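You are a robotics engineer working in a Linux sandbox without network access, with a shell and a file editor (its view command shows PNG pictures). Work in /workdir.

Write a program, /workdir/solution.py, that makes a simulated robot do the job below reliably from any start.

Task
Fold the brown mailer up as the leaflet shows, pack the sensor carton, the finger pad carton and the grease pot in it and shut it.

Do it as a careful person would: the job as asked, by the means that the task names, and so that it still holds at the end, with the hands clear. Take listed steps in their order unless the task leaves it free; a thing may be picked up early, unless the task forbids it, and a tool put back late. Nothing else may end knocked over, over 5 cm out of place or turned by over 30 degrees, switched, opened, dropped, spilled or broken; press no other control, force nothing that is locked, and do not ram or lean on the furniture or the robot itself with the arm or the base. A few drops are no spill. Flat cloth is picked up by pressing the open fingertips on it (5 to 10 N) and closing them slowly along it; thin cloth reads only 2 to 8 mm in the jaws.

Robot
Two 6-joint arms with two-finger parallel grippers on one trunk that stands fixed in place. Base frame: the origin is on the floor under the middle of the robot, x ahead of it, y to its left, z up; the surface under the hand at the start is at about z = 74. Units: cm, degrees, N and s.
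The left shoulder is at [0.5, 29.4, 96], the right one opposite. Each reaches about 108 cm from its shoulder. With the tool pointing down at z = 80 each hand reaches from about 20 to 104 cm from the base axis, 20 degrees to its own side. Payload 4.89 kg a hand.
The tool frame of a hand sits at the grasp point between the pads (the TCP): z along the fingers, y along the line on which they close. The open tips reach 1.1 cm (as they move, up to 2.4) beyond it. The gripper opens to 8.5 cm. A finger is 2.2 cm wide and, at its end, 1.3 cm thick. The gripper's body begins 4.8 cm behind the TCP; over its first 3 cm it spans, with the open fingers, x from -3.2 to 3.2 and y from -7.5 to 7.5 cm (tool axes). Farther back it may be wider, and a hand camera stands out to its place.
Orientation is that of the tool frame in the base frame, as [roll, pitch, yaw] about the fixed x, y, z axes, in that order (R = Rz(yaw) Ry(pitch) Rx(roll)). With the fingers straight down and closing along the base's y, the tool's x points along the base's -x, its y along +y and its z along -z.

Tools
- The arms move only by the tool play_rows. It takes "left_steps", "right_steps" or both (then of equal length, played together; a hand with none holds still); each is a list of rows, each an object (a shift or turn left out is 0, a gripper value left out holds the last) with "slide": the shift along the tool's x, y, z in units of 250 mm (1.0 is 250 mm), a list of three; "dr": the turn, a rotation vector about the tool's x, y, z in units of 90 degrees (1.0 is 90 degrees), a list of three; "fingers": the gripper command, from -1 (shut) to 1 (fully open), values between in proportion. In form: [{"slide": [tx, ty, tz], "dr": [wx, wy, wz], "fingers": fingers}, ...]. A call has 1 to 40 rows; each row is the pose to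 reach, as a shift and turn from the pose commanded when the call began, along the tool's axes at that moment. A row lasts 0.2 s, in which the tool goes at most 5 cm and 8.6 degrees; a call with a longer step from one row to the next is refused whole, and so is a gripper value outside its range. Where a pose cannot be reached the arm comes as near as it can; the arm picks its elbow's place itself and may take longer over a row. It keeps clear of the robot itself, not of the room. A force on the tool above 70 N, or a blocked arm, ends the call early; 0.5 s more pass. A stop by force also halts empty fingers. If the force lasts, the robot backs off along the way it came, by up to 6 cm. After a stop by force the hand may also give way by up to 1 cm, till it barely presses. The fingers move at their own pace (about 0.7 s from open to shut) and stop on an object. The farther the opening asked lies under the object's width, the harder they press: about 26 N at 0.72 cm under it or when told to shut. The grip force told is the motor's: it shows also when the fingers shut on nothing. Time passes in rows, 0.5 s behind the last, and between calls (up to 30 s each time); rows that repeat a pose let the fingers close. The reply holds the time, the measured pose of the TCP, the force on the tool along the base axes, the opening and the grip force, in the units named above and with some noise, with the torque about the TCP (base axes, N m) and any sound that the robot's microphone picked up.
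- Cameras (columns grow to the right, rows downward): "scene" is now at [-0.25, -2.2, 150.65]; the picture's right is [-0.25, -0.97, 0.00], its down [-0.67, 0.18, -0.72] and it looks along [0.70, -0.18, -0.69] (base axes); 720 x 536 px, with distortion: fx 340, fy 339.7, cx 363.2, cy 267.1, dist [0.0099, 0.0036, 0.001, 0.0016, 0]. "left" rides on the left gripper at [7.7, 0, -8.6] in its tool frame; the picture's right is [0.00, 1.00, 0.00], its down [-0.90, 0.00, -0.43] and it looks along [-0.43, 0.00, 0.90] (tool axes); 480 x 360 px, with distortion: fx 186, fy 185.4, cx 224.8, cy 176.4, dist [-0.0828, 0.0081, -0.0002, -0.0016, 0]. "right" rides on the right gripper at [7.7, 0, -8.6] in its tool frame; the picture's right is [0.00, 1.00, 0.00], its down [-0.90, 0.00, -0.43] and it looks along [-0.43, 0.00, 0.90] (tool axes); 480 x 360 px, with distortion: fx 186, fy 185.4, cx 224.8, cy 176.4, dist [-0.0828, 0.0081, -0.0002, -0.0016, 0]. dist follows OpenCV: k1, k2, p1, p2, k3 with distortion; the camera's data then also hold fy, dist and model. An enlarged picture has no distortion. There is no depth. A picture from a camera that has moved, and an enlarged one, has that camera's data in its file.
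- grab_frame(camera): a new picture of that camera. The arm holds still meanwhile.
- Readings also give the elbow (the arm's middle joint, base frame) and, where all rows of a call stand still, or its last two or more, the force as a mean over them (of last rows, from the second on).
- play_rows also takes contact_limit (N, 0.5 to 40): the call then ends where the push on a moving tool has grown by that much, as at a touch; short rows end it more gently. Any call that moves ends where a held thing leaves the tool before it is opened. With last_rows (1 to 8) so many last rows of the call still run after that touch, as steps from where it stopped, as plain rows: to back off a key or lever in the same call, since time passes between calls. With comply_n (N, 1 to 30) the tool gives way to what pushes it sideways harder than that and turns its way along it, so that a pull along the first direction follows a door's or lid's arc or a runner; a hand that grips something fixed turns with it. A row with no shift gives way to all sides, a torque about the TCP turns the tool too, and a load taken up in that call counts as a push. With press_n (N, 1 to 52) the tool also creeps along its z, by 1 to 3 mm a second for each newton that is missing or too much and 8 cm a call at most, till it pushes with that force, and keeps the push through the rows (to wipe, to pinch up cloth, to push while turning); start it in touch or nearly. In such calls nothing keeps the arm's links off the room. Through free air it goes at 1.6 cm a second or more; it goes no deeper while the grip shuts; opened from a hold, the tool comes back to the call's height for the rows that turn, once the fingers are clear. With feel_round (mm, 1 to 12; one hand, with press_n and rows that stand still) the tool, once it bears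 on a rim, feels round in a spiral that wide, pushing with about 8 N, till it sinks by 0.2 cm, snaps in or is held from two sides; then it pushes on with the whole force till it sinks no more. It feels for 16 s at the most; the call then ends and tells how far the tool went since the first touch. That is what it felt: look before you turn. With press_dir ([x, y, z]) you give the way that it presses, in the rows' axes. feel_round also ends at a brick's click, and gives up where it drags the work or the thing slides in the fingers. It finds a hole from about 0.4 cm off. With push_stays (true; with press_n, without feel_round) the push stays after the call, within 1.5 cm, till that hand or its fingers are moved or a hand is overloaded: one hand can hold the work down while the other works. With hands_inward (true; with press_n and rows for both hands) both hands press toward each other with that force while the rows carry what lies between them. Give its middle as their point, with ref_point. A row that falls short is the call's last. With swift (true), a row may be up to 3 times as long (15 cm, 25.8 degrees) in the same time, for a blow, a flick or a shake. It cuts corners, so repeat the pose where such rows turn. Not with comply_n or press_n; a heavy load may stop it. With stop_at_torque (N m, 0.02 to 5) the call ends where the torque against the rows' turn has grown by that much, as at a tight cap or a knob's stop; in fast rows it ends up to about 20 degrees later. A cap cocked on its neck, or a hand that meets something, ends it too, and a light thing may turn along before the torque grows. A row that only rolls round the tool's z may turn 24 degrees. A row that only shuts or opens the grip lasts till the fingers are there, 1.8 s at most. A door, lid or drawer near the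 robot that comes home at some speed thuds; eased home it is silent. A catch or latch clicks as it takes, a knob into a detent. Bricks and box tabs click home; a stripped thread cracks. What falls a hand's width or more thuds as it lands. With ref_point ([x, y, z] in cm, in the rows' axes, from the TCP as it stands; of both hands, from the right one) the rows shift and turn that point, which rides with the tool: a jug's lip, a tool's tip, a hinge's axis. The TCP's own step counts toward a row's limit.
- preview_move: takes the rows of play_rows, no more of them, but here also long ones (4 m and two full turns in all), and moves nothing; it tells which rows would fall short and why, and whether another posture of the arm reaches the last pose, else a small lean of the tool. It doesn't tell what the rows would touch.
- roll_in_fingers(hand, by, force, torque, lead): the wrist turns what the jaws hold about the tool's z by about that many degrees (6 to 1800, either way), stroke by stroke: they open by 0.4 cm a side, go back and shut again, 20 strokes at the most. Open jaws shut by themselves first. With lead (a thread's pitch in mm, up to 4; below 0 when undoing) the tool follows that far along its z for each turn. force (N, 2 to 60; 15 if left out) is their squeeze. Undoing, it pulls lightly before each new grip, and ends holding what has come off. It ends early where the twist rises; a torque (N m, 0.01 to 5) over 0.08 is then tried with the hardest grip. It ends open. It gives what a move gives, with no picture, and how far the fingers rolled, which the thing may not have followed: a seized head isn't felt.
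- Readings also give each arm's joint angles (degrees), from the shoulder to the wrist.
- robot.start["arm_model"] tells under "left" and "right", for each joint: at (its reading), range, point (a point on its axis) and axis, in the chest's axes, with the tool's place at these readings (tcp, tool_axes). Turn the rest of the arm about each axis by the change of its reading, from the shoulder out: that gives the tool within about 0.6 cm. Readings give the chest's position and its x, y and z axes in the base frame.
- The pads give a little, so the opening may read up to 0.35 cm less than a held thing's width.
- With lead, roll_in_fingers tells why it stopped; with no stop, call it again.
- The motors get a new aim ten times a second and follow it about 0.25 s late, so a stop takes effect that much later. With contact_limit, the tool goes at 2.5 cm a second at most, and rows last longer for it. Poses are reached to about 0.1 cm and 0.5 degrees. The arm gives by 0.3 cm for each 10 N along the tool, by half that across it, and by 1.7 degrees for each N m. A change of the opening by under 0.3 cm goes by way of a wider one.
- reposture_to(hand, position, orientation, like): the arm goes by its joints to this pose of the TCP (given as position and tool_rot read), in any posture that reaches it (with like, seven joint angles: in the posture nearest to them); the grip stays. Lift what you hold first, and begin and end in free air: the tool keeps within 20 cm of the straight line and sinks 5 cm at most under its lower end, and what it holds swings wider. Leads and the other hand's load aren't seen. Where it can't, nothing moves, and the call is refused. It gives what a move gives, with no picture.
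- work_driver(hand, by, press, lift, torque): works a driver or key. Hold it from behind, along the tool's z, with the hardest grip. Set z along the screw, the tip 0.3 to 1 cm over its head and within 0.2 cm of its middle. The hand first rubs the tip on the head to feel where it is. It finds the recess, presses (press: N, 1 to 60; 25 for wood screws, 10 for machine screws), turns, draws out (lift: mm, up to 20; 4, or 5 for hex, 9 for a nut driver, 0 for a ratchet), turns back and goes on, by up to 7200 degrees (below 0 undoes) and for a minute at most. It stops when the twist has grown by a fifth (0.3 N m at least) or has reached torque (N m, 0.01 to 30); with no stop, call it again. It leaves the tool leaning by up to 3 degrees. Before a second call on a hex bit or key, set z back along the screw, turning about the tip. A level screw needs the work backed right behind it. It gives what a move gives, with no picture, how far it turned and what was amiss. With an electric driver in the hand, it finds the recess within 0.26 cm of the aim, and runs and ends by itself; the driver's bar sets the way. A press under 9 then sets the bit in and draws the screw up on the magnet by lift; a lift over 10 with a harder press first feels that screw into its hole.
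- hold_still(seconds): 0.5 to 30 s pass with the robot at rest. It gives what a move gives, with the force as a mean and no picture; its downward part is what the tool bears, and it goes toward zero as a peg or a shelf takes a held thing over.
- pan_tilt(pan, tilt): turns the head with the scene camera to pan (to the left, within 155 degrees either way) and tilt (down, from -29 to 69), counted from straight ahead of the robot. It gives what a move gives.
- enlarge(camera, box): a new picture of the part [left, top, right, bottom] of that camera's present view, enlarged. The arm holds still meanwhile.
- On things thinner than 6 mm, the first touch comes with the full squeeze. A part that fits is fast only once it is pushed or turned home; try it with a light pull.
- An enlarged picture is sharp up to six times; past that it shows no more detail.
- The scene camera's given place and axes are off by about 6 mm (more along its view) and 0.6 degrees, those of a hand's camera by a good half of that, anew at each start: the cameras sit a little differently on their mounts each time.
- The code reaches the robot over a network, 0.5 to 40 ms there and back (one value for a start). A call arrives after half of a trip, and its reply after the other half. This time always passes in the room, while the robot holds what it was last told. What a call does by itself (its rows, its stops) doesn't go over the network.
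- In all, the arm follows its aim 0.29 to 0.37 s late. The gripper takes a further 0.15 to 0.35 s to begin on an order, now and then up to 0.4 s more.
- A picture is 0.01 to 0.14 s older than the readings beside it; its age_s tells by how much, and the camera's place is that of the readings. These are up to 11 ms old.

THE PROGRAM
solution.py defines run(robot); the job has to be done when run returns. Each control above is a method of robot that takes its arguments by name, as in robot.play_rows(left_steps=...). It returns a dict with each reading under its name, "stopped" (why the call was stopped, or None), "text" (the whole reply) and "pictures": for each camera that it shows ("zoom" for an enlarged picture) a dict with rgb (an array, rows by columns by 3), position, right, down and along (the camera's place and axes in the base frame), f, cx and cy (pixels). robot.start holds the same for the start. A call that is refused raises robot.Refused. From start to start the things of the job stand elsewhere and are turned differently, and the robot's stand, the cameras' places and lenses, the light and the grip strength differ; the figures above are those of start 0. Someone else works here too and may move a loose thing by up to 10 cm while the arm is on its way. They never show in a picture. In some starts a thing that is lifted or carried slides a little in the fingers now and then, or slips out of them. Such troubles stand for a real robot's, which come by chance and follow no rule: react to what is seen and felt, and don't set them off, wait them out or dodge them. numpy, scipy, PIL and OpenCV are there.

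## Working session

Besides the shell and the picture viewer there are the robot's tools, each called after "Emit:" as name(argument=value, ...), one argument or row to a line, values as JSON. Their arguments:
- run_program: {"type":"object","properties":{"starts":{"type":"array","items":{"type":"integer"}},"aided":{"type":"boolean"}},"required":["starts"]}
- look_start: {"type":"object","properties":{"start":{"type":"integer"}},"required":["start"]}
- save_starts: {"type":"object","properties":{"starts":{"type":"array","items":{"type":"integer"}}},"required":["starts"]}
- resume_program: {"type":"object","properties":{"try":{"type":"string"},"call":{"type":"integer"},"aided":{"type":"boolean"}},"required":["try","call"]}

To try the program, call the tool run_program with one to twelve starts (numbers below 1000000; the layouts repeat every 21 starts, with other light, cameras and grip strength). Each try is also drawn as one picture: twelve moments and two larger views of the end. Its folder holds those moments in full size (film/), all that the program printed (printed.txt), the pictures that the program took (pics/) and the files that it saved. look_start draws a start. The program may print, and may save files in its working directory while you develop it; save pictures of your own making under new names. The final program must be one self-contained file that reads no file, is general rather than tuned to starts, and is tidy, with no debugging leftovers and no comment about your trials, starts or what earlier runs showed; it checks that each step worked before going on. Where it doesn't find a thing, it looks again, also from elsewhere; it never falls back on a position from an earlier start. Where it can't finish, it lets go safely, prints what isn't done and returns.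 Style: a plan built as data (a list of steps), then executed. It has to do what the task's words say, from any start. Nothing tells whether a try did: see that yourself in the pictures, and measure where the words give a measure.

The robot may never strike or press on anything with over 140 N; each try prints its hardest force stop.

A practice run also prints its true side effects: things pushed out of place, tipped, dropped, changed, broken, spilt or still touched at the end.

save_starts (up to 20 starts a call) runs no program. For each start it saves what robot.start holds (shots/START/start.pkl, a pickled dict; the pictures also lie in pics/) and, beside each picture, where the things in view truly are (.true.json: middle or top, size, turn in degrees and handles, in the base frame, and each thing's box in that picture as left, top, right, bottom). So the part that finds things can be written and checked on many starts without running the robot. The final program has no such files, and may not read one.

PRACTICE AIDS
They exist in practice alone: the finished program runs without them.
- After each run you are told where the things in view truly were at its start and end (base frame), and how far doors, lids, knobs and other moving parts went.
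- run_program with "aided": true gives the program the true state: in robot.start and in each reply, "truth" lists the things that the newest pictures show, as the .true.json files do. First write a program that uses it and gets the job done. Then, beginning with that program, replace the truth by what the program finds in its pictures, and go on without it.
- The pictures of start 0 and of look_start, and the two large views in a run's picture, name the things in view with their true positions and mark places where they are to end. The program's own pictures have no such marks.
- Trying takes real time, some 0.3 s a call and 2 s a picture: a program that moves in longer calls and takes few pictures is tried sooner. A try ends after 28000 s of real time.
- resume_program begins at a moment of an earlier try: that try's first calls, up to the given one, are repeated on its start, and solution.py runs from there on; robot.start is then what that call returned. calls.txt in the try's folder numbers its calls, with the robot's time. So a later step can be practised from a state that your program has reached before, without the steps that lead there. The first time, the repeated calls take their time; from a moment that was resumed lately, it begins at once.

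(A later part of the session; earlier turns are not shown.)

Emit:
run_program(
  starts=[242,245,248,251,252,253,254,255,256,257,258,259],
  aided=true,
)

```text
start 242: the program ran to its end; ended at 1214 s after 488 calls; force stops 1, the hardest at 70 N; side effects: none; picture: runs/057_start242/film.png
truly, at the start (base frame, cm): brown mailer middle [60.6, 52.3, 74.1], turned 95.0 degrees; sensor carton middle [54.8, 79.3, 75.1], turned 178.0 degrees; brown mailer inside top [60.2, 52.2, 74.2], turned 95.0 degrees; finger pad carton middle [44.1, 76.5, 75.0], turned -173.0 degrees; grease pot middle [56.7, 16.7, 75.2], turned 169.0 degrees; brown mailer right lid wing middle [44.4, 61.2, 74.1], turned to 0.0 degrees (shut 90.0, open 0.0); brown mailer left inner wall middle [62.0, 35.0, 74.1], turned to -0.0 degrees (shut 90.0, open 0.0); brown mailer right inner wall middle [59.3, 69.5, 74.1], turned to -0.0 degrees (shut 90.0, open 0.0); brown mailer right back ear middle [52.3, 62.7, 74.1], turned to 0.0 degrees (shut 90.0, open 0.0); brown mailer left wall top middle [61.8, 37.8, 74.1], turned to -0.0 degrees (shut 90.0, open 0.0); brown mailer right wall top middle [59.5, 66.7, 74.1], turned to -0.0 degrees (shut 90.0, open 0.0); brown mailer left back ear middle [54.0, 40.6, 74.1], turned to 0.0 degrees (shut 90.0, open 0.0)
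truly, at the end (base frame, cm): brown mailer middle [44.6, 27.2, 74.1], turned -70.0 degrees; sensor carton middle [47.1, 21.3, 75.3], turned 110.0 degrees; brown mailer inside top [45.0, 27.3, 74.2], turned -70.0 degrees; finger pad carton middle [43.1, 32.5, 75.2], turned 110.0 degrees; grease pot middle [44.5, 27.2, 75.4], turned -149.0 degrees; brown mailer left lid wing middle [41.8, 34.9, 81.6], turned to 90.8 degrees (shut 90.0, open 0.0); brown mailer left wall top middle [41.6, 35.5, 79.3], turned to 89.6 degrees (shut 90.0, open 0.0); brown mailer lid middle [46.0, 27.7, 82.8], turned to 45.0 degrees (shut 90.0, open 0.0); brown mailer tuck flap middle [40.7, 25.7, 85.5], turned to 65.3 degrees (shut 90.0, open 0.0); brown mailer left outer wall middle [41.5, 35.7, 76.7], turned to 89.5 degrees (shut 90.0, open 0.0); brown mailer left inner wall middle [41.7, 35.2, 76.8], turned to 89.6 degrees (shut 90.0, open 0.0); brown mailer left front ear middle [38.6, 34.4, 76.7], turned to 89.4 degrees (shut 90.0, open 0.0); brown mailer back wall middle [49.4, 28.9, 76.7], turned to 90.4 degrees (shut 90.0, open 0.0); brown mailer front wall middle [39.6, 25.4, 76.7], turned to 85.3 degrees (shut 90.0, open 0.0); brown mailer right lid wing middle [47.5, 19.4, 81.6], turned to 87.8 degrees (shut 90.0, open 0.0); brown mailer right wall top middle [47.6, 18.8, 79.3], turned to 90.0 degrees (shut 90.0, open 0.0)
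truly, parts that move: brown mailer right lid wing turns from 90 (shut) to 0 (open) degrees: 0 at the start, 0 to 148.1 on the way, 87.8 at the end; brown mailer left inner wall turns from 90 (shut) to 0 (open) degrees: -0 at the start, -68.1 to 105.4 on the way, 89.6 at the end; brown mailer right inner wall turns from 90 (shut) to 0 (open) degrees: -0 at the start, -55.6 to 106 on the way, 89.2 at the end; brown mailer right back ear turns from 90 (shut) to 0 (open) degrees: 0 at the start, -74.3 to 150 on the way, 89.4 at the end; brown mailer left wall top turns from 90 (shut) to 0 (open) degrees: -0 at the start, -0.1 to 127.2 on the way, 89.6 at the end; brown mailer right wall top turns from 90 (shut) to 0 (open) degrees: -0 at the start, -0 to 115 on the way, 90 at the end; brown mailer left back ear turns from 90 (shut) to 0 (open) degrees: 0 at the start, -41.7 to 152.3 on the way, 89.4 at the end; brown mailer lid turns from 90 (shut) to 0 (open) degrees: -0 at the start, -73.3 to 76.4 on the way, 45 at the end
Trying to raise the front wall: stopped in row 5 (left hand): the force on the tool passed its limit at 70 N (the readings are from after the stop); the commanded pose is now the measured one.
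Trying to shut the lid: the lid has caught on something.
Trying to shut the lid: the lid has caught on something.
Trying to shut the lid: the lid has caught on something.
Trying to shut the lid: the lid has caught on something.
Not done: shut the lid; square the front wall

start 245: the program ran to its end; ended at 980 s after 400 calls; force stops 0; side effects: none; picture: runs/057_start245/film.png
truly, at the start (base frame, cm): brown mailer middle [50.6, 44.7, 74.1], turned -107.0 degrees; sensor carton middle [64.1, 62.1, 75.1], turned 71.0 degrees; brown mailer inside top [50.9, 44.6, 74.2], turned -107.0 degrees; finger pad carton middle [40.8, 73.7, 75.0], turned 44.0 degrees; grease pot middle [60.9, 19.1, 75.2], turned 0.0 degrees; brown mailer left front ear middle [46.6, 57.5, 74.1], turned to -0.0 degrees (shut 90.0, open 0.0); brown mailer front wall middle [43.2, 47.0, 74.1], turned to 0.0 degrees (shut 90.0, open 0.0); brown mailer left outer wall middle [54.0, 55.9, 74.1], turned to 0.0 degrees (shut 90.0, open 0.0); brown mailer left wall top middle [54.8, 58.6, 74.1], turned to -0.0 degrees (shut 90.0, open 0.0); brown mailer left inner wall middle [55.6, 61.3, 74.1], turned to -0.0 degrees (shut 90.0, open 0.0); brown mailer right front ear middle [40.1, 36.4, 74.1], turned to -0.0 degrees (shut 90.0, open 0.0); brown mailer left back ear middle [61.0, 53.1, 74.1], turned to 0.0 degrees (shut 90.0, open 0.0); brown mailer back wall middle [57.9, 42.5, 74.1], turned to 0.0 degrees (shut 90.0, open 0.0); brown mailer right outer wall middle [47.1, 33.5, 74.1], turned to -0.0 degrees (shut 90.0, open 0.0); brown mailer right inner wall middle [45.5, 28.2, 74.1], turned to -0.0 degrees (shut 90.0, open 0.0); brown mailer right wall top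 middle [46.3, 30.8, 74.1], turned to -0.0 degrees (shut 90.0, open 0.0)
truly, at the end (base frame, cm): brown mailer middle [46.1, 30.4, 74.1], turned -70.0 degrees; brown mailer left wall top middle [43.1, 38.8, 79.3], turned to 90.8 degrees (shut 90.0, open 0.0); brown mailer left lid wing middle [43.2, 38.1, 77.5], turned to 91.5 degrees (shut 90.0, open 0.0); brown mailer left outer wall middle [43.1, 39.0, 76.7], turned to 89.5 degrees (shut 90.0, open 0.0); brown mailer left inner wall middle [43.2, 38.5, 76.8], turned to 88.4 degrees (shut 90.0, open 0.0); brown mailer lid middle [46.1, 30.4, 79.4], turned to 87.6 degrees (shut 90.0, open 0.0); brown mailer back wall middle [50.9, 32.1, 76.7], turned to 91.5 degrees (shut 90.0, open 0.0); brown mailer tuck flap middle [41.4, 28.8, 77.2], turned to 91.8 degrees (shut 90.0, open 0.0); brown mailer front wall middle [41.2, 28.7, 76.7], turned to 88.3 degrees (shut 90.0, open 0.0); brown mailer right wall top middle [49.1, 22.1, 79.3], turned to 91.1 degrees (shut 90.0, open 0.0); brown mailer right lid wing middle [48.7, 22.5, 77.5], turned to 88.7 degrees (shut 90.0, open 0.0); brown mailer right inner wall middle [49.0, 22.3, 76.8], turned to 88.1 degrees (shut 90.0, open 0.0); brown mailer right outer wall middle [49.2, 21.8, 76.7], turned to 89.5 degrees (shut 90.0, open 0.0); brown mailer right front ear middle [46.3, 21.1, 76.6], turned to 89.4 degrees (shut 90.0, open 0.0); mailer leaflet middle [84.5, 36.3, 87.3], turned -99.0 degrees
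truly, parts that move: brown mailer left front ear turns from 90 (shut) to 0 (open) degrees: -0 at the start, -61.4 to 160.7 on the way, 89.4 at the end; brown mailer front wall turns from 90 (shut) to 0 (open) degrees: 0 at the start, 0 to 158.1 on the way, 88.3 at the end; brown mailer left outer wall turns from 90 (shut) to 0 (open) degrees: 0 at the start, -0.3 to 89.5 on the way, 89.5 at the end; brown mailer left wall top turns from 90 (shut) to 0 (open) degrees: -0 at the start, -0 to 123.8 on the way, 90.8 at the end; brown mailer left inner wall turns from 90 (shut) to 0 (open) degrees: -0 at the start, -62.9 to 90.8 on the way, 88.4 at the end; brown mailer right front ear turns from 90 (shut) to 0 (open) degrees: -0 at the start, -61.4 to 160.7 on the way, 89.4 at the end; brown mailer left back ear turns from 90 (shut) to 0 (open) degrees: 0 at the start, -42.4 to 144.2 on the way, 89.5 at the end; brown mailer back wall turns from 90 (shut) to 0 (open) degrees: 0 at the start, 0 to 162.3 on the way, 91.5 at the end
The mailer is folded, packed and shut.

start 248: the program ran to its end; ended at 1028 s after 408 calls; force stops 0; side effects: none; picture: runs/057_start248/film.png
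truly, at the start (base frame, cm): brown mailer middle [49.6, 46.0, 74.1], turned 27.0 degrees; sensor carton middle [47.1, 81.9, 75.1], turned -106.0 degrees; brown mailer inside top [49.5, 46.3, 74.2], turned 27.0 degrees; finger pad carton middle [60.7, 73.9, 75.0], turned 139.0 degrees; grease pot middle [40.0, 24.4, 75.2], turned -58.0 degrees; brown mailer tuck flap middle [39.5, 66.1, 74.1], turned to -0.0 degrees (shut 90.0, open 0.0); brown mailer lid middle [42.7, 59.6, 74.1], turned to -0.0 degrees (shut 90.0, open 0.0); brown mailer left lid wing middle [33.6, 55.2, 74.1], turned to 0.0 degrees (shut 90.0, open 0.0); brown mailer right lid wing middle [51.7, 64.3, 74.1], turned to 0.0 degrees (shut 90.0, open 0.0); brown mailer back wall middle [46.2, 52.8, 74.1], turned to -0.0 degrees (shut 90.0, open 0.0); brown mailer left back ear middle [36.4, 47.7, 74.1], turned to 0.0 degrees (shut 90.0, open 0.0); brown mailer left front ear middle [43.2, 34.2, 74.1], turned to -0.0 degrees (shut 90.0, open 0.0); brown mailer right back ear middle [56.1, 57.7, 74.1], turned to 0.0 degrees (shut 90.0, open 0.0); brown mailer front wall middle [53.1, 39.1, 74.1], turned to 0.0 degrees (shut 90.0, open 0.0)
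truly, at the end (base frame, cm): brown mailer middle [47.2, 28.0, 74.1], turned -74.0 degrees; finger pad carton middle [46.0, 33.5, 75.2], turned 105.0 degrees; brown mailer left wall top middle [44.8, 36.5, 79.3], turned to 88.8 degrees (shut 90.0, open 0.0); brown mailer left lid wing middle [44.8, 35.9, 77.2], turned to 89.0 degrees (shut 90.0, open 0.0); brown mailer left outer wall middle [44.7, 36.8, 76.7], turned to 89.5 degrees (shut 90.0, open 0.0); brown mailer left inner wall middle [44.8, 36.3, 76.8], turned to 90.4 degrees (shut 90.0, open 0.0); brown mailer left front ear middle [41.9, 35.7, 76.6], turned to 89.4 degrees (shut 90.0, open 0.0); brown mailer lid middle [47.2, 28.0, 79.2], turned to 90.2 degrees (shut 90.0, open 0.0); brown mailer back wall middle [52.0, 29.4, 76.7], turned to 91.5 degrees (shut 90.0, open 0.0); brown mailer tuck flap middle [42.5, 26.6, 76.7], turned to 89.4 degrees (shut 90.0, open 0.0); brown mailer front wall middle [42.3, 26.6, 76.7], turned to 89.0 degrees (shut 90.0, open 0.0); brown mailer right wall top middle [49.7, 19.5, 79.3], turned to 89.6 degrees (shut 90.0, open 0.0); brown mailer right lid wing middle [49.4, 20.0, 77.2], turned to 88.8 degrees (shut 90.0, open 0.0); brown mailer right inner wall middle [49.6, 19.7, 76.8], turned to 89.7 degrees (shut 90.0, open 0.0); brown mailer right back ear middle [52.4, 20.3, 76.5], turned to 89.5 degrees (shut 90.0, open 0.0); brown mailer right outer wall middle [49.7, 19.3, 76.7], turned to 89.5 degrees (shut 90.0, open 0.0)
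truly, parts that move: brown mailer tuck flap turns from 90 (shut) to 0 (open) degrees: -0 at the start, -2 to 138.8 on the way, 89.4 at the end; brown mailer lid turns from 90 (shut) to 0 (open) degrees: -0 at the start, -73.4 to 90.4 on the way, 90.2 at the end; brown mailer left lid wing turns from 90 (shut) to 0 (open) degrees: 0 at the start, 0 to 150.6 on the way, 89 at the end; brown mailer right lid wing turns from 90 (shut) to 0 (open) degrees: 0 at the start, 0 to 148.5 on the way, 88.8 at the end; brown mailer back wall turns from 90 (shut) to 0 (open) degrees: -0 at the start, -0 to 162.1 on the way, 91.5 at the end; brown mailer left back ear turns from 90 (shut) to 0 (open) degrees: 0 at the start, -42.1 to 151.7 on the way, 89.5 at the end; brown mailer left front ear turns from 90 (shut) to 0 (open) degrees: -0 at the start, -62.1 to 156.3 on the way, 89.4 at the end; brown mailer right back ear turns from 90 (shut) to 0 (open) degrees: 0 at the start, -75 to 152.8 on the way, 89.5 at the end
The mailer is folded, packed and shut.

start 251: the program ran to its end; ended at 1058 s after 427 calls; force stops 0; side effects: none; picture: runs/057_start251/film.png
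truly, at the start (base frame, cm): brown mailer middle [64.6, -10.8, 74.1], turned -139.0 degrees; sensor carton middle [91.7, 11.7, 75.1], turned 118.0 degrees; brown mailer inside top [64.8, -11.1, 74.2], turned -139.0 degrees; finger pad carton middle [89.4, -2.0, 75.0], turned 8.0 degrees; grease pot middle [62.2, -35.2, 75.2], turned 171.0 degrees; brown mailer right lid wing middle [66.9, -29.1, 74.1], turned to 0.0 degrees (shut 90.0, open 0.0); brown mailer right back ear middle [61.1, -23.7, 74.1], turned to 0.0 degrees (shut 90.0, open 0.0); brown mailer right inner wall middle [51.4, -22.0, 74.1], turned to -0.0 degrees (shut 90.0, open 0.0); brown mailer left front ear middle [68.0, 2.1, 74.1], turned to -0.0 degrees (shut 90.0, open 0.0); brown mailer right wall top middle [53.5, -20.2, 74.1], turned to -0.0 degrees (shut 90.0, open 0.0); brown mailer front wall middle [59.6, -5.0, 74.1], turned to 0.0 degrees (shut 90.0, open 0.0); brown mailer right outer wall middle [55.7, -18.4, 74.1], turned to -0.0 degrees (shut 90.0, open 0.0); brown mailer left outer wall middle [73.4, -3.2, 74.1], turned to -0.0 degrees (shut 90.0, open 0.0); brown mailer right front ear middle [51.3, -12.3, 74.1], turned to -0.0 degrees (shut 90.0, open 0.0); brown mailer left wall top middle [75.6, -1.3, 74.1], turned to -0.0 degrees (shut 90.0, open 0.0); brown mailer lid middle [74.5, -22.4, 74.1], turned to -0.0 degrees (shut 90.0, open 0.0)
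truly, at the end (base frame, cm): brown mailer middle [53.9, -23.6, 74.1], turned -105.0 degrees; brown mailer right wall top middle [51.7, -32.2, 79.3], turned to 89.3 degrees (shut 90.0, open 0.0); brown mailer right outer wall middle [51.6, -32.4, 76.7], turned to 89.5 degrees (shut 90.0, open 0.0); brown mailer right lid wing middle [51.7, -31.5, 77.2], turned to 89.8 degrees (shut 90.0, open 0.0); brown mailer right inner wall middle [51.8, -31.9, 76.8], turned to 89.9 degrees (shut 90.0, open 0.0); shallow arm cover middle [66.5, 59.4, 76.3], turned -135.0 degrees; brown mailer lid middle [53.9, -23.6, 79.1], turned to 90.6 degrees (shut 90.0, open 0.0); brown mailer back wall middle [58.8, -24.8, 76.7], turned to 91.5 degrees (shut 90.0, open 0.0); brown mailer tuck flap middle [49.1, -22.3, 76.6], turned to 88.9 degrees (shut 90.0, open 0.0); brown mailer front wall middle [48.9, -22.3, 76.7], turned to 89.0 degrees (shut 90.0, open 0.0); brown mailer left wall top middle [56.2, -15.0, 79.3], turned to 90.3 degrees (shut 90.0, open 0.0); masking tape middle [74.5, -69.8, 75.2], turned -135.0 degrees; brown mailer left lid wing middle [55.9, -15.5, 77.2], turned to 88.8 degrees (shut 90.0, open 0.0)
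truly, parts that move: brown mailer right lid wing turns from 90 (shut) to 0 (open) degrees: 0 at the start, 0 to 151.8 on the way, 89.8 at the end; brown mailer right back ear turns from 90 (shut) to 0 (open) degrees: 0 at the start, -40.1 to 153.4 on the way, 89.5 at the end; brown mailer right inner wall turns from 90 (shut) to 0 (open) degrees: -0 at the start, -67.7 to 103.6 on the way, 89.9 at the end; brown mailer left front ear turns from 90 (shut) to 0 (open) degrees: -0 at the start, -55.8 to 163.8 on the way, 89.4 at the end; brown mailer right wall top turns from 90 (shut) to 0 (open) degrees: -0 at the start, -0 to 128.8 on the way, 89.3 at the end; brown mailer front wall turns from 90 (shut) to 0 (open) degrees: 0 at the start, 0 to 156.5 on the way, 89 at the end; brown mailer right outer wall turns from 90 (shut) to 0 (open) degrees: -0 at the start, -0.2 to 89.6 on the way, 89.5 at the end; brown mailer left outer wall turns from 90 (shut) to 0 (open) degrees: -0 at the start, -0.3 to 90.5 on the way, 89.5 at the end
The mailer is folded, packed and shut.

start 252: the program ran to its end; ended at 1078 s after 454 calls; force stops 0; side effects: none; picture: runs/057_start252/film.png
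truly, at the start (base frame, cm): brown mailer middle [76.9, -23.4, 74.1], turned 18.0 degrees; sensor carton middle [96.7, 7.2, 75.1], turned 80.0 degrees; brown mailer inside top [76.8, -23.1, 74.2], turned 18.0 degrees; finger pad carton middle [100.7, -6.7, 75.0], turned -49.0 degrees; grease pot middle [56.5, -39.6, 75.2], turned 38.0 degrees; brown mailer left inner wall middle [60.4, -28.8, 74.1], turned to -0.0 degrees (shut 90.0, open 0.0); brown mailer left front ear middle [68.7, -34.0, 74.1], turned to -0.0 degrees (shut 90.0, open 0.0); brown mailer left wall top middle [63.1, -27.9, 74.1], turned to -0.0 degrees (shut 90.0, open 0.0); brown mailer left outer wall middle [65.8, -27.0, 74.1], turned to -0.0 degrees (shut 90.0, open 0.0); brown mailer tuck flap middle [69.9, -2.0, 74.1], turned to -0.0 degrees (shut 90.0, open 0.0); brown mailer left back ear middle [64.1, -19.7, 74.1], turned to 0.0 degrees (shut 90.0, open 0.0); brown mailer left lid wing middle [62.5, -11.9, 74.1], turned to 0.0 degrees (shut 90.0, open 0.0); brown mailer front wall middle [79.2, -30.7, 74.1], turned to 0.0 degrees (shut 90.0, open 0.0); brown mailer lid middle [72.2, -8.9, 74.1], turned to -0.0 degrees (shut 90.0, open 0.0); brown mailer back wall middle [74.5, -16.1, 74.1], turned to -0.0 degrees (shut 90.0, open 0.0); brown mailer right lid wing middle [81.8, -5.6, 74.1], turned to 0.0 degrees (shut 90.0, open 0.0)
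truly, at the end (base frame, cm): brown mailer middle [61.7, -24.7, 74.1], turned -102.0 degrees; brown mailer right wall top middle [59.8, -33.3, 79.3], turned to 89.1 degrees (shut 90.0, open 0.0); brown mailer right lid wing middle [59.8, -32.7, 77.3], turned to 90.2 degrees (shut 90.0, open 0.0); brown mailer right outer wall middle [59.7, -33.6, 76.7], turned to 89.5 degrees (shut 90.0, open 0.0); brown mailer right inner wall middle [59.8, -33.1, 76.8], turned to 90.1 degrees (shut 90.0, open 0.0); brown mailer lid middle [61.6, -24.7, 79.2], turned to 89.3 degrees (shut 90.0, open 0.0); brown mailer tuck flap middle [56.8, -23.6, 76.9], turned to 90.2 degrees (shut 90.0, open 0.0); brown mailer front wall middle [56.6, -23.6, 76.7], turned to 89.0 degrees (shut 90.0, open 0.0); shallow arm cover middle [73.5, 59.4, 76.3], turned -135.0 degrees; brown mailer back wall middle [66.6, -25.7, 76.7], turned to 91.5 degrees (shut 90.0, open 0.0)
truly, parts that move: brown mailer left inner wall turns from 90 (shut) to 0 (open) degrees: -0 at the start, -40.6 to 106.1 on the way, 92.3 at the end; brown mailer left front ear turns from 90 (shut) to 0 (open) degrees: -0 at the start, -57 to 155.8 on the way, 89.4 at the end; brown mailer left wall top turns from 90 (shut) to 0 (open) degrees: -0 at the start, -0 to 99.8 on the way, 86.9 at the end; brown mailer left outer wall turns from 90 (shut) to 0 (open) degrees: -0 at the start, -0.3 to 90.5 on the way, 89.5 at the end; brown mailer tuck flap turns from 90 (shut) to 0 (open) degrees: -0 at the start, -3.2 to 137.9 on the way, 90.2 at the end; brown mailer left back ear turns from 90 (shut) to 0 (open) degrees: 0 at the start, -75.4 to 148.7 on the way, 89.5 at the end; brown mailer left lid wing turns from 90 (shut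) to 0 (open) degrees: 0 at the start, 0 to 144.9 on the way, 88.8 at the end; brown mailer front wall turns from 90 (shut) to 0 (open) degrees: 0 at the start, 0 to 156.9 on the way, 89 at the end
The mailer is folded, packed and shut.

start 253: the program ran to its end; ended at 1123 s after 450 calls; force stops 0; side effects: none; picture: runs/057_start253/film.png
truly, at the start (base frame, cm): brown mailer middle [79.1, -15.7, 74.1], turned -148.0 degrees; sensor carton middle [98.4, -2.7, 75.1], turned -44.0 degrees; brown mailer inside top [79.3, -16.1, 74.2], turned -148.0 degrees; finger pad carton middle [104.3, -12.3, 75.0], turned -82.0 degrees; grease pot middle [59.4, -43.9, 75.2], turned -5.0 degrees; brown mailer right inner wall middle [64.4, -24.9, 74.1], turned to -0.0 degrees (shut 90.0, open 0.0); brown mailer right lid wing middle [78.6, -34.2, 74.1], turned to 0.0 degrees (shut 90.0, open 0.0); brown mailer right back ear middle [73.7, -28.0, 74.1], turned to 0.0 degrees (shut 90.0, open 0.0); brown mailer right wall top middle [66.7, -23.4, 74.1], turned to -0.0 degrees (shut 90.0, open 0.0); brown mailer right front ear middle [65.7, -15.2, 74.1], turned to -0.0 degrees (shut 90.0, open 0.0); brown mailer front wall middle [75.0, -9.2, 74.1], turned to 0.0 degrees (shut 90.0, open 0.0); brown mailer right outer wall middle [69.1, -21.9, 74.1], turned to -0.0 degrees (shut 90.0, open 0.0); brown mailer left front ear middle [84.5, -3.5, 74.1], turned to -0.0 degrees (shut 90.0, open 0.0); brown mailer lid middle [87.2, -28.7, 74.1], turned to -0.0 degrees (shut 90.0, open 0.0); brown mailer tuck flap middle [91.0, -34.9, 74.1], turned to -0.0 degrees (shut 90.0, open 0.0); brown mailer back wall middle [83.2, -22.3, 74.1], turned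 to -0.0 degrees (shut 90.0, open 0.0)
truly, at the end (base frame, cm): brown mailer middle [66.6, -24.1, 74.1], turned -105.0 degrees; brown mailer right wall top middle [64.4, -32.7, 79.3], turned to 89.6 degrees (shut 90.0, open 0.0); brown mailer right outer wall middle [64.3, -32.9, 76.7], turned to 89.5 degrees (shut 90.0, open 0.0); brown mailer right lid wing middle [64.4, -32.1, 77.2], turned to 88.8 degrees (shut 90.0, open 0.0); brown mailer right inner wall middle [64.5, -32.4, 76.8], turned to 89.6 degrees (shut 90.0, open 0.0); shallow arm cover middle [73.5, 52.3, 76.3], turned -135.0 degrees; brown mailer lid middle [66.6, -24.1, 79.1], turned to 90.8 degrees (shut 90.0, open 0.0); brown mailer front wall middle [61.6, -22.8, 76.7], turned to 89.0 degrees (shut 90.0, open 0.0); brown mailer tuck flap middle [61.8, -22.8, 76.6], turned to 88.8 degrees (shut 90.0, open 0.0); brown mailer back wall middle [71.5, -25.4, 76.7], turned to 91.5 degrees (shut 90.0, open 0.0)
truly, parts that move: brown mailer right inner wall turns from 90 (shut) to 0 (open) degrees: -0 at the start, -34.5 to 105.6 on the way, 89.6 at the end; brown mailer right lid wing turns from 90 (shut) to 0 (open) degrees: 0 at the start, 0 to 149.1 on the way, 88.8 at the end; brown mailer right back ear turns from 90 (shut) to 0 (open) degrees: 0 at the start, -41 to 146.9 on the way, 89.5 at the end; brown mailer right wall top turns from 90 (shut) to 0 (open) degrees: -0 at the start, -0 to 100.7 on the way, 89.6 at the end; brown mailer right front ear turns from 90 (shut) to 0 (open) degrees: -0 at the start, -59.9 to 161 on the way, 89.4 at the end; brown mailer front wall turns from 90 (shut) to 0 (open) degrees: 0 at the start, 0 to 157.6 on the way, 89 at the end; brown mailer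 right outer wall turns from 90 (shut) to 0 (open) degrees: -0 at the start, -0.3 to 89.7 on the way, 89.5 at the end; brown mailer left front ear turns from 90 (shut) to 0 (open) degrees: -0 at the start, -59.9 to 161.4 on the way, 89.4 at the end
The finger pad carton has slipped from the fingers.
The mailer is folded, packed and shut.

start 254: the program ran to its end; ended at 1012 s after 409 calls; force stops 0; side effects: none; picture: runs/057_start254/film.png
truly, at the start (base frame, cm): brown mailer middle [55.6, 56.0, 74.1], turned -136.0 degrees; sensor carton middle [47.3, 74.8, 75.1], turned 6.0 degrees; brown mailer inside top [55.9, 55.8, 74.2], turned -136.0 degrees; finger pad carton middle [59.7, 80.1, 75.0], turned 99.0 degrees; grease pot middle [47.0, 13.1, 75.2], turned -55.0 degrees; brown mailer right lid wing middle [58.9, 37.8, 74.1], turned to 0.0 degrees (shut 90.0, open 0.0)
truly, at the end (base frame, cm): brown mailer middle [53.2, 26.0, 74.1], turned -75.0 degrees; finger pad carton middle [51.7, 31.8, 75.2], turned 105.0 degrees; brown mailer left wall top middle [50.9, 34.6, 79.3], turned to 91.9 degrees (shut 90.0, open 0.0); brown mailer left outer wall middle [50.9, 34.8, 76.7], turned to 89.5 degrees (shut 90.0, open 0.0); brown mailer left lid wing middle [51.0, 34.0, 77.2], turned to 88.9 degrees (shut 90.0, open 0.0); brown mailer left inner wall middle [51.0, 34.3, 76.8], turned to 87.3 degrees (shut 90.0, open 0.0); brown mailer left front ear middle [48.1, 33.8, 76.6], turned to 89.4 degrees (shut 90.0, open 0.0); brown mailer lid middle [53.2, 26.0, 79.1], turned to 90.7 degrees (shut 90.0, open 0.0); brown mailer back wall middle [58.1, 27.3, 76.7], turned to 91.5 degrees (shut 90.0, open 0.0); brown mailer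 tuck flap middle [48.4, 24.7, 76.6], turned to 88.8 degrees (shut 90.0, open 0.0); brown mailer front wall middle [48.2, 24.7, 76.7], turned to 88.0 degrees (shut 90.0, open 0.0); brown mailer right wall top middle [55.5, 17.4, 79.3], turned to 90.8 degrees (shut 90.0, open 0.0); brown mailer right lid wing middle [55.2, 18.0, 77.2], turned to 88.8 degrees (shut 90.0, open 0.0); brown mailer right inner wall middle [55.4, 17.7, 76.8], turned to 88.4 degrees (shut 90.0, open 0.0); brown mailer right outer wall middle [55.5, 17.2, 76.7], turned to 89.5 degrees (shut 90.0, open 0.0); brown mailer right back ear middle [58.2, 18.1, 76.5], turned to 89.5 degrees (shut 90.0, open 0.0)
truly, parts that move: brown mailer right lid wing turns from 90 (shut) to 0 (open) degrees: 0 at the start, 0 to 146 on the way, 88.8 at the end; brown mailer right outer wall turns from 90 (shut) to 0 (open) degrees: -0 at the start, -0.3 to 90.5 on the way, 89.5 at the end; brown mailer right wall top turns from 90 (shut) to 0 (open) degrees: -0 at the start, -0 to 102.8 on the way, 90.8 at the end; brown mailer right front ear turns from 90 (shut) to 0 (open) degrees: -0 at the start, -59.7 to 159.7 on the way, 89.4 at the end; brown mailer right inner wall turns from 90 (shut) to 0 (open) degrees: -0 at the start, -43.9 to 103.4 on the way, 88.4 at the end; brown mailer right back ear turns from 90 (shut) to 0 (open) degrees: 0 at the start, -74.4 to 147.9 on the way, 89.5 at the end; brown mailer front wall turns from 90 (shut) to 0 (open) degrees: 0 at the start, 0 to 157.6 on the way, 88 at the end; brown mailer back wall turns from 90 (shut) to 0 (open) degrees: -0 at the start, -0 to 162 on the way, 91.5 at the end
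The mailer is folded, packed and shut.

start 255: the program ran to its end; ended at 1231 s after 513 calls; force stops 0; side effects: none; picture: runs/057_start255/film.png
truly, at the start (base frame, cm): brown mailer middle [81.5, -19.0, 74.1], turned 43.0 degrees; sensor carton middle [86.6, 11.0, 75.1], turned 0.0 degrees; brown mailer inside top [81.2, -18.7, 74.2], turned 43.0 degrees; finger pad carton middle [91.8, 2.5, 75.0], turned -129.0 degrees; grease pot middle [47.0, -21.2, 75.2], turned 103.0 degrees; brown mailer left inner wall middle [68.9, -30.8, 74.1], turned to -0.0 degrees (shut 90.0, open 0.0); brown mailer left wall top middle [70.9, -28.9, 74.1], turned to -0.0 degrees (shut 90.0, open 0.0); brown mailer left outer wall middle [72.9, -27.0, 74.1], turned to -0.0 degrees (shut 90.0, open 0.0); brown mailer left front ear middle [78.6, -32.0, 74.1], turned to -0.0 degrees (shut 90.0, open 0.0); brown mailer right lid wing middle [78.3, -0.8, 74.1], turned to 0.0 degrees (shut 90.0, open 0.0); brown mailer left back ear middle [68.2, -21.0, 74.1], turned to 0.0 degrees (shut 90.0, open 0.0); brown mailer tuck flap middle [66.0, -2.5, 74.1], turned to -0.0 degrees (shut 90.0, open 0.0); brown mailer left lid wing middle [63.5, -14.7, 74.1], turned to 0.0 degrees (shut 90.0, open 0.0); brown mailer lid middle [71.0, -7.8, 74.1], turned to -0.0 degrees (shut 90.0, open 0.0); brown mailer right back ear middle [84.3, -5.9, 74.1], turned to 0.0 degrees (shut 90.0, open 0.0); brown mailer front wall middle [86.7, -24.6, 74.1], turned to 0.0 degrees (shut 90.0, open 0.0)
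truly, at the end (base frame, cm): brown mailer middle [60.1, -19.9, 74.1], turned -109.0 degrees; sensor carton middle [58.6, -25.8, 75.3], turned 71.0 degrees; brown mailer inside top [60.5, -20.0, 74.2], turned -109.0 degrees; finger pad carton middle [62.2, -14.7, 75.2], turned -109.0 degrees; grease pot middle [60.3, -19.7, 76.2], turned 162.0 degrees; brown mailer right lid wing middle [57.4, -27.6, 81.6], turned to 91.5 degrees (shut 90.0, open 0.0); brown mailer right wall top middle [57.2, -28.3, 79.3], turned to 90.2 degrees (shut 90.0, open 0.0); brown mailer right outer wall middle [57.2, -28.5, 76.7], turned to 89.5 degrees (shut 90.0, open 0.0); brown mailer right front ear middle [54.3, -27.2, 76.7], turned to 89.4 degrees (shut 90.0, open 0.0); brown mailer right inner wall middle [57.3, -28.0, 76.8], turned to 89.0 degrees (shut 90.0, open 0.0); brown mailer tuck flap middle [56.1, -18.5, 85.6], turned to 63.4 degrees (shut 90.0, open 0.0); brown mailer lid middle [61.5, -20.3, 82.8], turned to 43.6 degrees (shut 90.0, open 0.0); shallow arm cover middle [70.0, 62.9, 76.3], turned -135.0 degrees; brown mailer front wall middle [55.1, -18.1, 76.7], turned to 84.9 degrees (shut 90.0, open 0.0); masking tape middle [78.0, -66.3, 75.2], turned -135.0 degrees
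truly, parts that move: brown mailer left inner wall turns from 90 (shut) to 0 (open) degrees: -0 at the start, -43.9 to 102.1 on the way, 90.3 at the end; brown mailer left wall top turns from 90 (shut) to 0 (open) degrees: -0 at the start, -0.1 to 104.3 on the way, 88.9 at the end; brown mailer left outer wall turns from 90 (shut) to 0 (open) degrees: -0 at the start, -0.3 to 90.5 on the way, 89.5 at the end; brown mailer left front ear turns from 90 (shut) to 0 (open) degrees: -0 at the start, -62.1 to 157.4 on the way, 89.4 at the end; brown mailer right lid wing turns from 90 (shut) to 0 (open) degrees: 0 at the start, 0 to 154.2 on the way, 91.5 at the end; brown mailer left back ear turns from 90 (shut) to 0 (open) degrees: 0 at the start, -74.4 to 153.6 on the way, 89.5 at the end; brown mailer tuck flap turns from 90 (shut) to 0 (open) degrees: -0 at the start, -2.5 to 139.1 on the way, 63.4 at the end; brown mailer left lid wing turns from 90 (shut) to 0 (open) degrees: 0 at the start, 0 to 146.5 on the way, 87.5 at the end
The grease pot has slipped from the fingers.
Trying to shut the lid: the lid has caught on something.
Trying to shut the lid: the lid has caught on something.
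Trying to shut the lid: the lid has caught on something.
Trying to shut the lid: the lid has caught on something.
Not done: shut the lid; square the front wall

start 256: the program ran to its end; ended at 1118 s after 467 calls; force stops 0; side effects: none; picture: runs/057_start256/film.png
truly, at the start (base frame, cm): brown mailer middle [80.6, -10.5, 74.1], turned 150.0 degrees; sensor carton middle [88.0, 6.5, 75.1], turned 83.0 degrees; brown mailer inside top [80.4, -10.8, 74.2], turned 150.0 degrees; finger pad carton middle [105.9, 11.0, 75.0], turned -135.0 degrees; grease pot middle [69.5, -39.4, 75.2], turned 157.0 degrees; brown mailer tuck flap middle [69.5, -30.1, 74.1], turned to -0.0 degrees (shut 90.0, open 0.0); brown mailer lid middle [73.1, -23.8, 74.1], turned to -0.0 degrees (shut 90.0, open 0.0); brown mailer right lid wing middle [64.1, -18.9, 74.1], turned to 0.0 degrees (shut 90.0, open 0.0); brown mailer left lid wing middle [81.8, -28.9, 74.1], turned to 0.0 degrees (shut 90.0, open 0.0); brown mailer right inner wall middle [65.6, -1.9, 74.1], turned to -0.0 degrees (shut 90.0, open 0.0); brown mailer back wall middle [76.8, -17.2, 74.1], turned to -0.0 degrees (shut 90.0, open 0.0); brown mailer right wall top middle [68.0, -3.3, 74.1], turned to -0.0 degrees (shut 90.0, open 0.0); brown mailer right back ear middle [67.3, -11.6, 74.1], turned to 0.0 degrees (shut 90.0, open 0.0); brown mailer right front ear middle [74.7, 1.5, 74.1], turned to -0.0 degrees (shut 90.0, open 0.0); brown mailer right outer wall middle [70.4, -4.7, 74.1], turned to -0.0 degrees (shut 90.0, open 0.0); brown mailer left back ear middle [86.5, -22.5, 74.1], turned to 0.0 degrees (shut 90.0, open 0.0)
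truly, at the end (base frame, cm): brown mailer middle [63.0, -19.0, 74.1], turned -102.0 degrees; brown mailer right wall top middle [61.1, -27.7, 79.3], turned to 91.3 degrees (shut 90.0, open 0.0); brown mailer right lid wing middle [61.1, -27.1, 77.4], turned to 89.7 degrees (shut 90.0, open 0.0); brown mailer right outer wall middle [61.1, -27.9, 76.7], turned to 89.5 degrees (shut 90.0, open 0.0); brown mailer right inner wall middle [61.2, -27.4, 76.8], turned to 87.9 degrees (shut 90.0, open 0.0); brown mailer lid middle [63.0, -19.0, 79.3], turned to 88.1 degrees (shut 90.0, open 0.0); brown mailer tuck flap middle [58.1, -18.0, 77.1], turned to 91.2 degrees (shut 90.0, open 0.0); brown mailer front wall middle [57.9, -17.9, 76.7], turned to 87.5 degrees (shut 90.0, open 0.0)
truly, parts that move: brown mailer tuck flap turns from 90 (shut) to 0 (open) degrees: -0 at the start, -3.4 to 138.4 on the way, 91.2 at the end; brown mailer lid turns from 90 (shut) to 0 (open) degrees: -0 at the start, -72.5 to 88.3 on the way, 88.1 at the end; brown mailer right lid wing turns from 90 (shut) to 0 (open) degrees: 0 at the start, 0 to 151.4 on the way, 89.7 at the end; brown mailer left lid wing turns from 90 (shut) to 0 (open) degrees: 0 at the start, 0 to 148.2 on the way, 88.7 at the end; brown mailer right inner wall turns from 90 (shut) to 0 (open) degrees: -0 at the start, -41.4 to 93.7 on the way, 87.9 at the end; brown mailer back wall turns from 90 (shut) to 0 (open) degrees: -0 at the start, -0 to 162.2 on the way, 91.5 at the end; brown mailer right wall top turns from 90 (shut) to 0 (open) degrees: -0 at the start, -0 to 108.4 on the way, 91.3 at the end; brown mailer right back ear turns from 90 (shut) to 0 (open) degrees: 0 at the start, -42.2 to 150.9 on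 the way, 89.5 at the end
The sensor carton has slipped from the fingers.
The finger pad carton has slipped from the fingers.
The mailer is folded, packed and shut.

start 257: the program ran to its end; ended at 1076 s after 444 calls; force stops 0; side effects: none; picture: runs/057_start257/film.png
truly, at the start (base frame, cm): brown mailer middle [71.0, -1.5, 74.1], turned -127.0 degrees; sensor carton middle [86.0, 23.7, 75.1], turned -8.0 degrees; brown mailer inside top [71.3, -1.7, 74.2], turned -127.0 degrees; finger pad carton middle [95.9, 13.8, 75.0], turned 74.0 degrees; grease pot middle [49.4, -12.4, 75.2], turned -27.0 degrees; brown mailer right inner wall middle [60.7, -15.4, 74.1], turned to -0.0 degrees (shut 90.0, open 0.0); brown mailer right wall top middle [62.3, -13.1, 74.1], turned to -0.0 degrees (shut 90.0, open 0.0); brown mailer right outer wall middle [64.0, -10.9, 74.1], turned to -0.0 degrees (shut 90.0, open 0.0); brown mailer left front ear middle [71.5, 11.9, 74.1], turned to -0.0 degrees (shut 90.0, open 0.0); brown mailer right front ear middle [58.3, -5.9, 74.1], turned to -0.0 degrees (shut 90.0, open 0.0); brown mailer right back ear middle [70.4, -14.8, 74.1], turned to 0.0 degrees (shut 90.0, open 0.0); brown mailer front wall middle [64.8, 3.1, 74.1], turned to 0.0 degrees (shut 90.0, open 0.0); brown mailer left inner wall middle [81.2, 12.4, 74.1], turned to -0.0 degrees (shut 90.0, open 0.0); brown mailer left wall top middle [79.6, 10.2, 74.1], turned to -0.0 degrees (shut 90.0, open 0.0); brown mailer right lid wing middle [77.3, -18.8, 74.1], turned to 0.0 degrees (shut 90.0, open 0.0); brown mailer left outer wall middle [77.9, 7.9, 74.1], turned to -0.0 degrees (shut 90.0, open 0.0)
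truly, at the end (base frame, cm): brown mailer middle [62.1, -9.8, 74.1], turned -103.0 degrees; shallow arm cover middle [66.5, 66.5, 76.3], turned -135.0 degrees; masking tape middle [74.5, -62.7, 75.2], turned -135.0 degrees; brown mailer right wall top middle [60.1, -18.4, 79.3], turned to 88.5 degrees (shut 90.0, open 0.0); brown mailer right outer wall middle [60.0, -18.7, 76.7], turned to 89.5 degrees (shut 90.0, open 0.0); brown mailer right lid wing middle [60.1, -17.8, 77.4], turned to 88.8 degrees (shut 90.0, open 0.0); brown mailer right inner wall middle [60.2, -18.2, 76.8], turned to 90.6 degrees (shut 90.0, open 0.0)
truly, parts that move: brown mailer right inner wall turns from 90 (shut) to 0 (open) degrees: -0 at the start, -38 to 105.7 on the way, 90.6 at the end; brown mailer right wall top turns from 90 (shut) to 0 (open) degrees: -0 at the start, -0 to 101.4 on the way, 88.5 at the end; brown mailer right outer wall turns from 90 (shut) to 0 (open) degrees: -0 at the start, -0.3 to 89.7 on the way, 89.5 at the end; brown mailer left front ear turns from 90 (shut) to 0 (open) degrees: -0 at the start, -63.9 to 156.5 on the way, 89.4 at the end; brown mailer right front ear turns from 90 (shut) to 0 (open) degrees: -0 at the start, -63.9 to 152.9 on the way, 89.4 at the end; brown mailer right back ear turns from 90 (shut) to 0 (open) degrees: 0 at the start, -40.6 to 152.4 on the way, 89.5 at the end; brown mailer front wall turns from 90 (shut) to 0 (open) degrees: 0 at the start, 0 to 158.8 on the way, 88.9 at the end; brown mailer left inner wall turns from 90 (shut) to 0 (open) degrees: -0 at the start, -58.2 to 105.5 on the way, 84 at the end
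The mailer is folded, packed and shut.

start 258: the program ran to its end; ended at 1131 s after 457 calls; force stops 0; side effects: none; picture: runs/057_start258/film.png
truly, at the start (base frame, cm): brown mailer middle [72.5, -5.3, 74.1], turned 172.0 degrees; sensor carton middle [95.1, 15.4, 75.1], turned 89.0 degrees; brown mailer inside top [72.4, -5.7, 74.2], turned 172.0 degrees; finger pad carton middle [99.5, -0.2, 75.0], turned 82.0 degrees; grease pot middle [52.8, -28.8, 75.2], turned 169.0 degrees; brown mailer tuck flap middle [69.4, -27.7, 74.1], turned to -0.0 degrees (shut 90.0, open 0.0); brown mailer lid middle [70.4, -20.5, 74.1], turned to -0.0 degrees (shut 90.0, open 0.0); brown mailer left lid wing middle [80.4, -22.0, 74.1], turned to 0.0 degrees (shut 90.0, open 0.0); brown mailer right lid wing middle [60.3, -19.2, 74.1], turned to 0.0 degrees (shut 90.0, open 0.0); brown mailer back wall middle [71.4, -13.0, 74.1], turned to -0.0 degrees (shut 90.0, open 0.0); brown mailer left back ear middle [82.4, -14.3, 74.1], turned to 0.0 degrees (shut 90.0, open 0.0); mailer leaflet middle [102.7, -31.1, 87.3], turned -144.0 degrees; brown mailer right back ear middle [60.5, -11.3, 74.1], turned to 0.0 degrees (shut 90.0, open 0.0); brown mailer right front ear middle [62.6, 3.7, 74.1], turned to -0.0 degrees (shut 90.0, open 0.0); brown mailer right inner wall middle [55.4, -2.9, 74.1], turned to -0.0 degrees (shut 90.0, open 0.0); brown mailer right wall top middle [58.1, -3.3, 74.1], turned to -0.0 degrees (shut 90.0, open 0.0)
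truly, at the end (base frame, cm): brown mailer middle [62.5, -14.8, 74.1], turned -101.0 degrees; brown mailer right wall top middle [60.7, -23.5, 79.3], turned to 92.8 degrees (shut 90.0, open 0.0); shallow arm cover middle [70.0, 62.9, 76.3], turned -135.0 degrees; brown mailer right outer wall middle [60.7, -23.7, 76.7], turned to 89.5 degrees (shut 90.0, open 0.0); brown mailer right lid wing middle [60.7, -22.8, 77.3], turned to 91.5 degrees (shut 90.0, open 0.0); brown mailer right inner wall middle [60.8, -23.2, 76.7], turned to 86.4 degrees (shut 90.0, open 0.0)
truly, parts that move: brown mailer tuck flap turns from 90 (shut) to 0 (open) degrees: -0 at the start, -2.4 to 138.7 on the way, 89.8 at the end; brown mailer lid turns from 90 (shut) to 0 (open) degrees: -0 at the start, -72.4 to 89.9 on the way, 89.8 at the end; brown mailer left lid wing turns from 90 (shut) to 0 (open) degrees: 0 at the start, 0 to 145.1 on the way, 88.8 at the end; brown mailer right lid wing turns from 90 (shut) to 0 (open) degrees: 0 at the start, 0 to 154.3 on the way, 91.5 at the end; brown mailer back wall turns from 90 (shut) to 0 (open) degrees: -0 at the start, -0 to 161.5 on the way, 91.5 at the end; brown mailer left back ear turns from 90 (shut) to 0 (open) degrees: 0 at the start, -73.2 to 150.8 on the way, 89.5 at the end; brown mailer right back ear turns from 90 (shut) to 0 (open) degrees: 0 at the start, -41 to 156.4 on the way, 89.5 at the end; brown mailer right front ear turns from 90 (shut) to 0 (open) degrees: -0 at the start, -63.2 to 160.3 on the way, 89.4 at the end
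The mailer is folded, packed and shut.

start 259: the program ran to its end; ended at 1078 s after 432 calls; force stops 1, the hardest at 70 N; side effects: none; picture: runs/057_start259/film.png
truly, at the start (base frame, cm): brown mailer middle [67.8, -19.6, 74.1], turned 39.0 degrees; sensor carton middle [88.9, 19.5, 75.1], turned 142.0 degrees; brown mailer inside top [67.6, -19.3, 74.2], turned 39.0 degrees; finger pad carton middle [101.7, 0.3, 75.0], turned -11.0 degrees; grease pot middle [49.0, -34.5, 75.2], turned -168.0 degrees; brown mailer left front ear middle [64.1, -32.4, 74.1], turned to -0.0 degrees (shut 90.0, open 0.0); brown mailer left wall top middle [56.6, -28.8, 74.1], turned to -0.0 degrees (shut 90.0, open 0.0); brown mailer left inner wall middle [54.5, -30.6, 74.1], turned to -0.0 degrees (shut 90.0, open 0.0); brown mailer left outer wall middle [58.8, -27.0, 74.1], turned to -0.0 degrees (shut 90.0, open 0.0); brown mailer tuck flap middle [53.6, -2.1, 74.1], turned to -0.0 degrees (shut 90.0, open 0.0); brown mailer left back ear middle [54.5, -20.8, 74.1], turned to 0.0 degrees (shut 90.0, open 0.0); brown mailer right lid wing middle [65.9, -1.2, 74.1], turned to 0.0 degrees (shut 90.0, open 0.0); brown mailer front wall middle [72.7, -25.5, 74.1], turned to 0.0 degrees (shut 90.0, open 0.0); brown mailer lid middle [58.2, -7.8, 74.1], turned to -0.0 degrees (shut 90.0, open 0.0); brown mailer back wall middle [63.0, -13.6, 74.1], turned to -0.0 degrees (shut 90.0, open 0.0); brown mailer left lid wing middle [50.2, -14.1, 74.1], turned to 0.0 degrees (shut 90.0, open 0.0)
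truly, at the end (base frame, cm): brown mailer middle [64.4, -19.6, 74.1], turned -103.0 degrees; brown mailer right wall top middle [62.4, -28.3, 79.3], turned to 88.5 degrees (shut 90.0, open 0.0); brown mailer right outer wall middle [62.4, -28.5, 76.7], turned to 89.5 degrees (shut 90.0, open 0.0); brown mailer right lid wing middle [62.4, -27.7, 77.3], turned to 88.8 degrees (shut 90.0, open 0.0); brown mailer right inner wall middle [62.5, -28.0, 76.8], turned to 90.7 degrees (shut 90.0, open 0.0); shallow arm cover middle [70.0, 62.9, 76.3], turned -135.0 degrees; brown mailer lid middle [64.3, -19.6, 79.2], turned to 90.0 degrees (shut 90.0, open 0.0); brown mailer tuck flap middle [59.5, -18.5, 76.7], turned to 89.5 degrees (shut 90.0, open 0.0); brown mailer front wall middle [59.3, -18.5, 76.7], turned to 89.0 degrees (shut 90.0, open 0.0)
truly, parts that move: brown mailer left front ear turns from 90 (shut) to 0 (open) degrees: -0 at the start, -67.4 to 159 on the way, 89.4 at the end; brown mailer left wall top turns from 90 (shut) to 0 (open) degrees: -0 at the start, -0 to 128.5 on the way, 89.6 at the end; brown mailer left inner wall turns from 90 (shut) to 0 (open) degrees: -0 at the start, -59 to 104.9 on the way, 89.6 at the end; brown mailer left outer wall turns from 90 (shut) to 0 (open) degrees: -0 at the start, -0.3 to 90.2 on the way, 89.5 at the end; brown mailer tuck flap turns from 90 (shut) to 0 (open) degrees: -0 at the start, -2.5 to 139.2 on the way, 89.5 at the end; brown mailer left back ear turns from 90 (shut) to 0 (open) degrees: 0 at the start, -74.4 to 148.3 on the way, 89.5 at the end; brown mailer right lid wing turns from 90 (shut) to 0 (open) degrees: 0 at the start, 0 to 146 on the way, 88.8 at the end; brown mailer front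 wall turns from 90 (shut) to 0 (open) degrees: 0 at the start, 0 to 159.8 on the way, 89 at the end
Trying to lock the right side wall: stopped in row 2 (left hand): the force on the tool passed its limit at 70 N (the readings are from after the stop); the commanded pose is now the measured one.
The mailer is folded, packed and shut.
```

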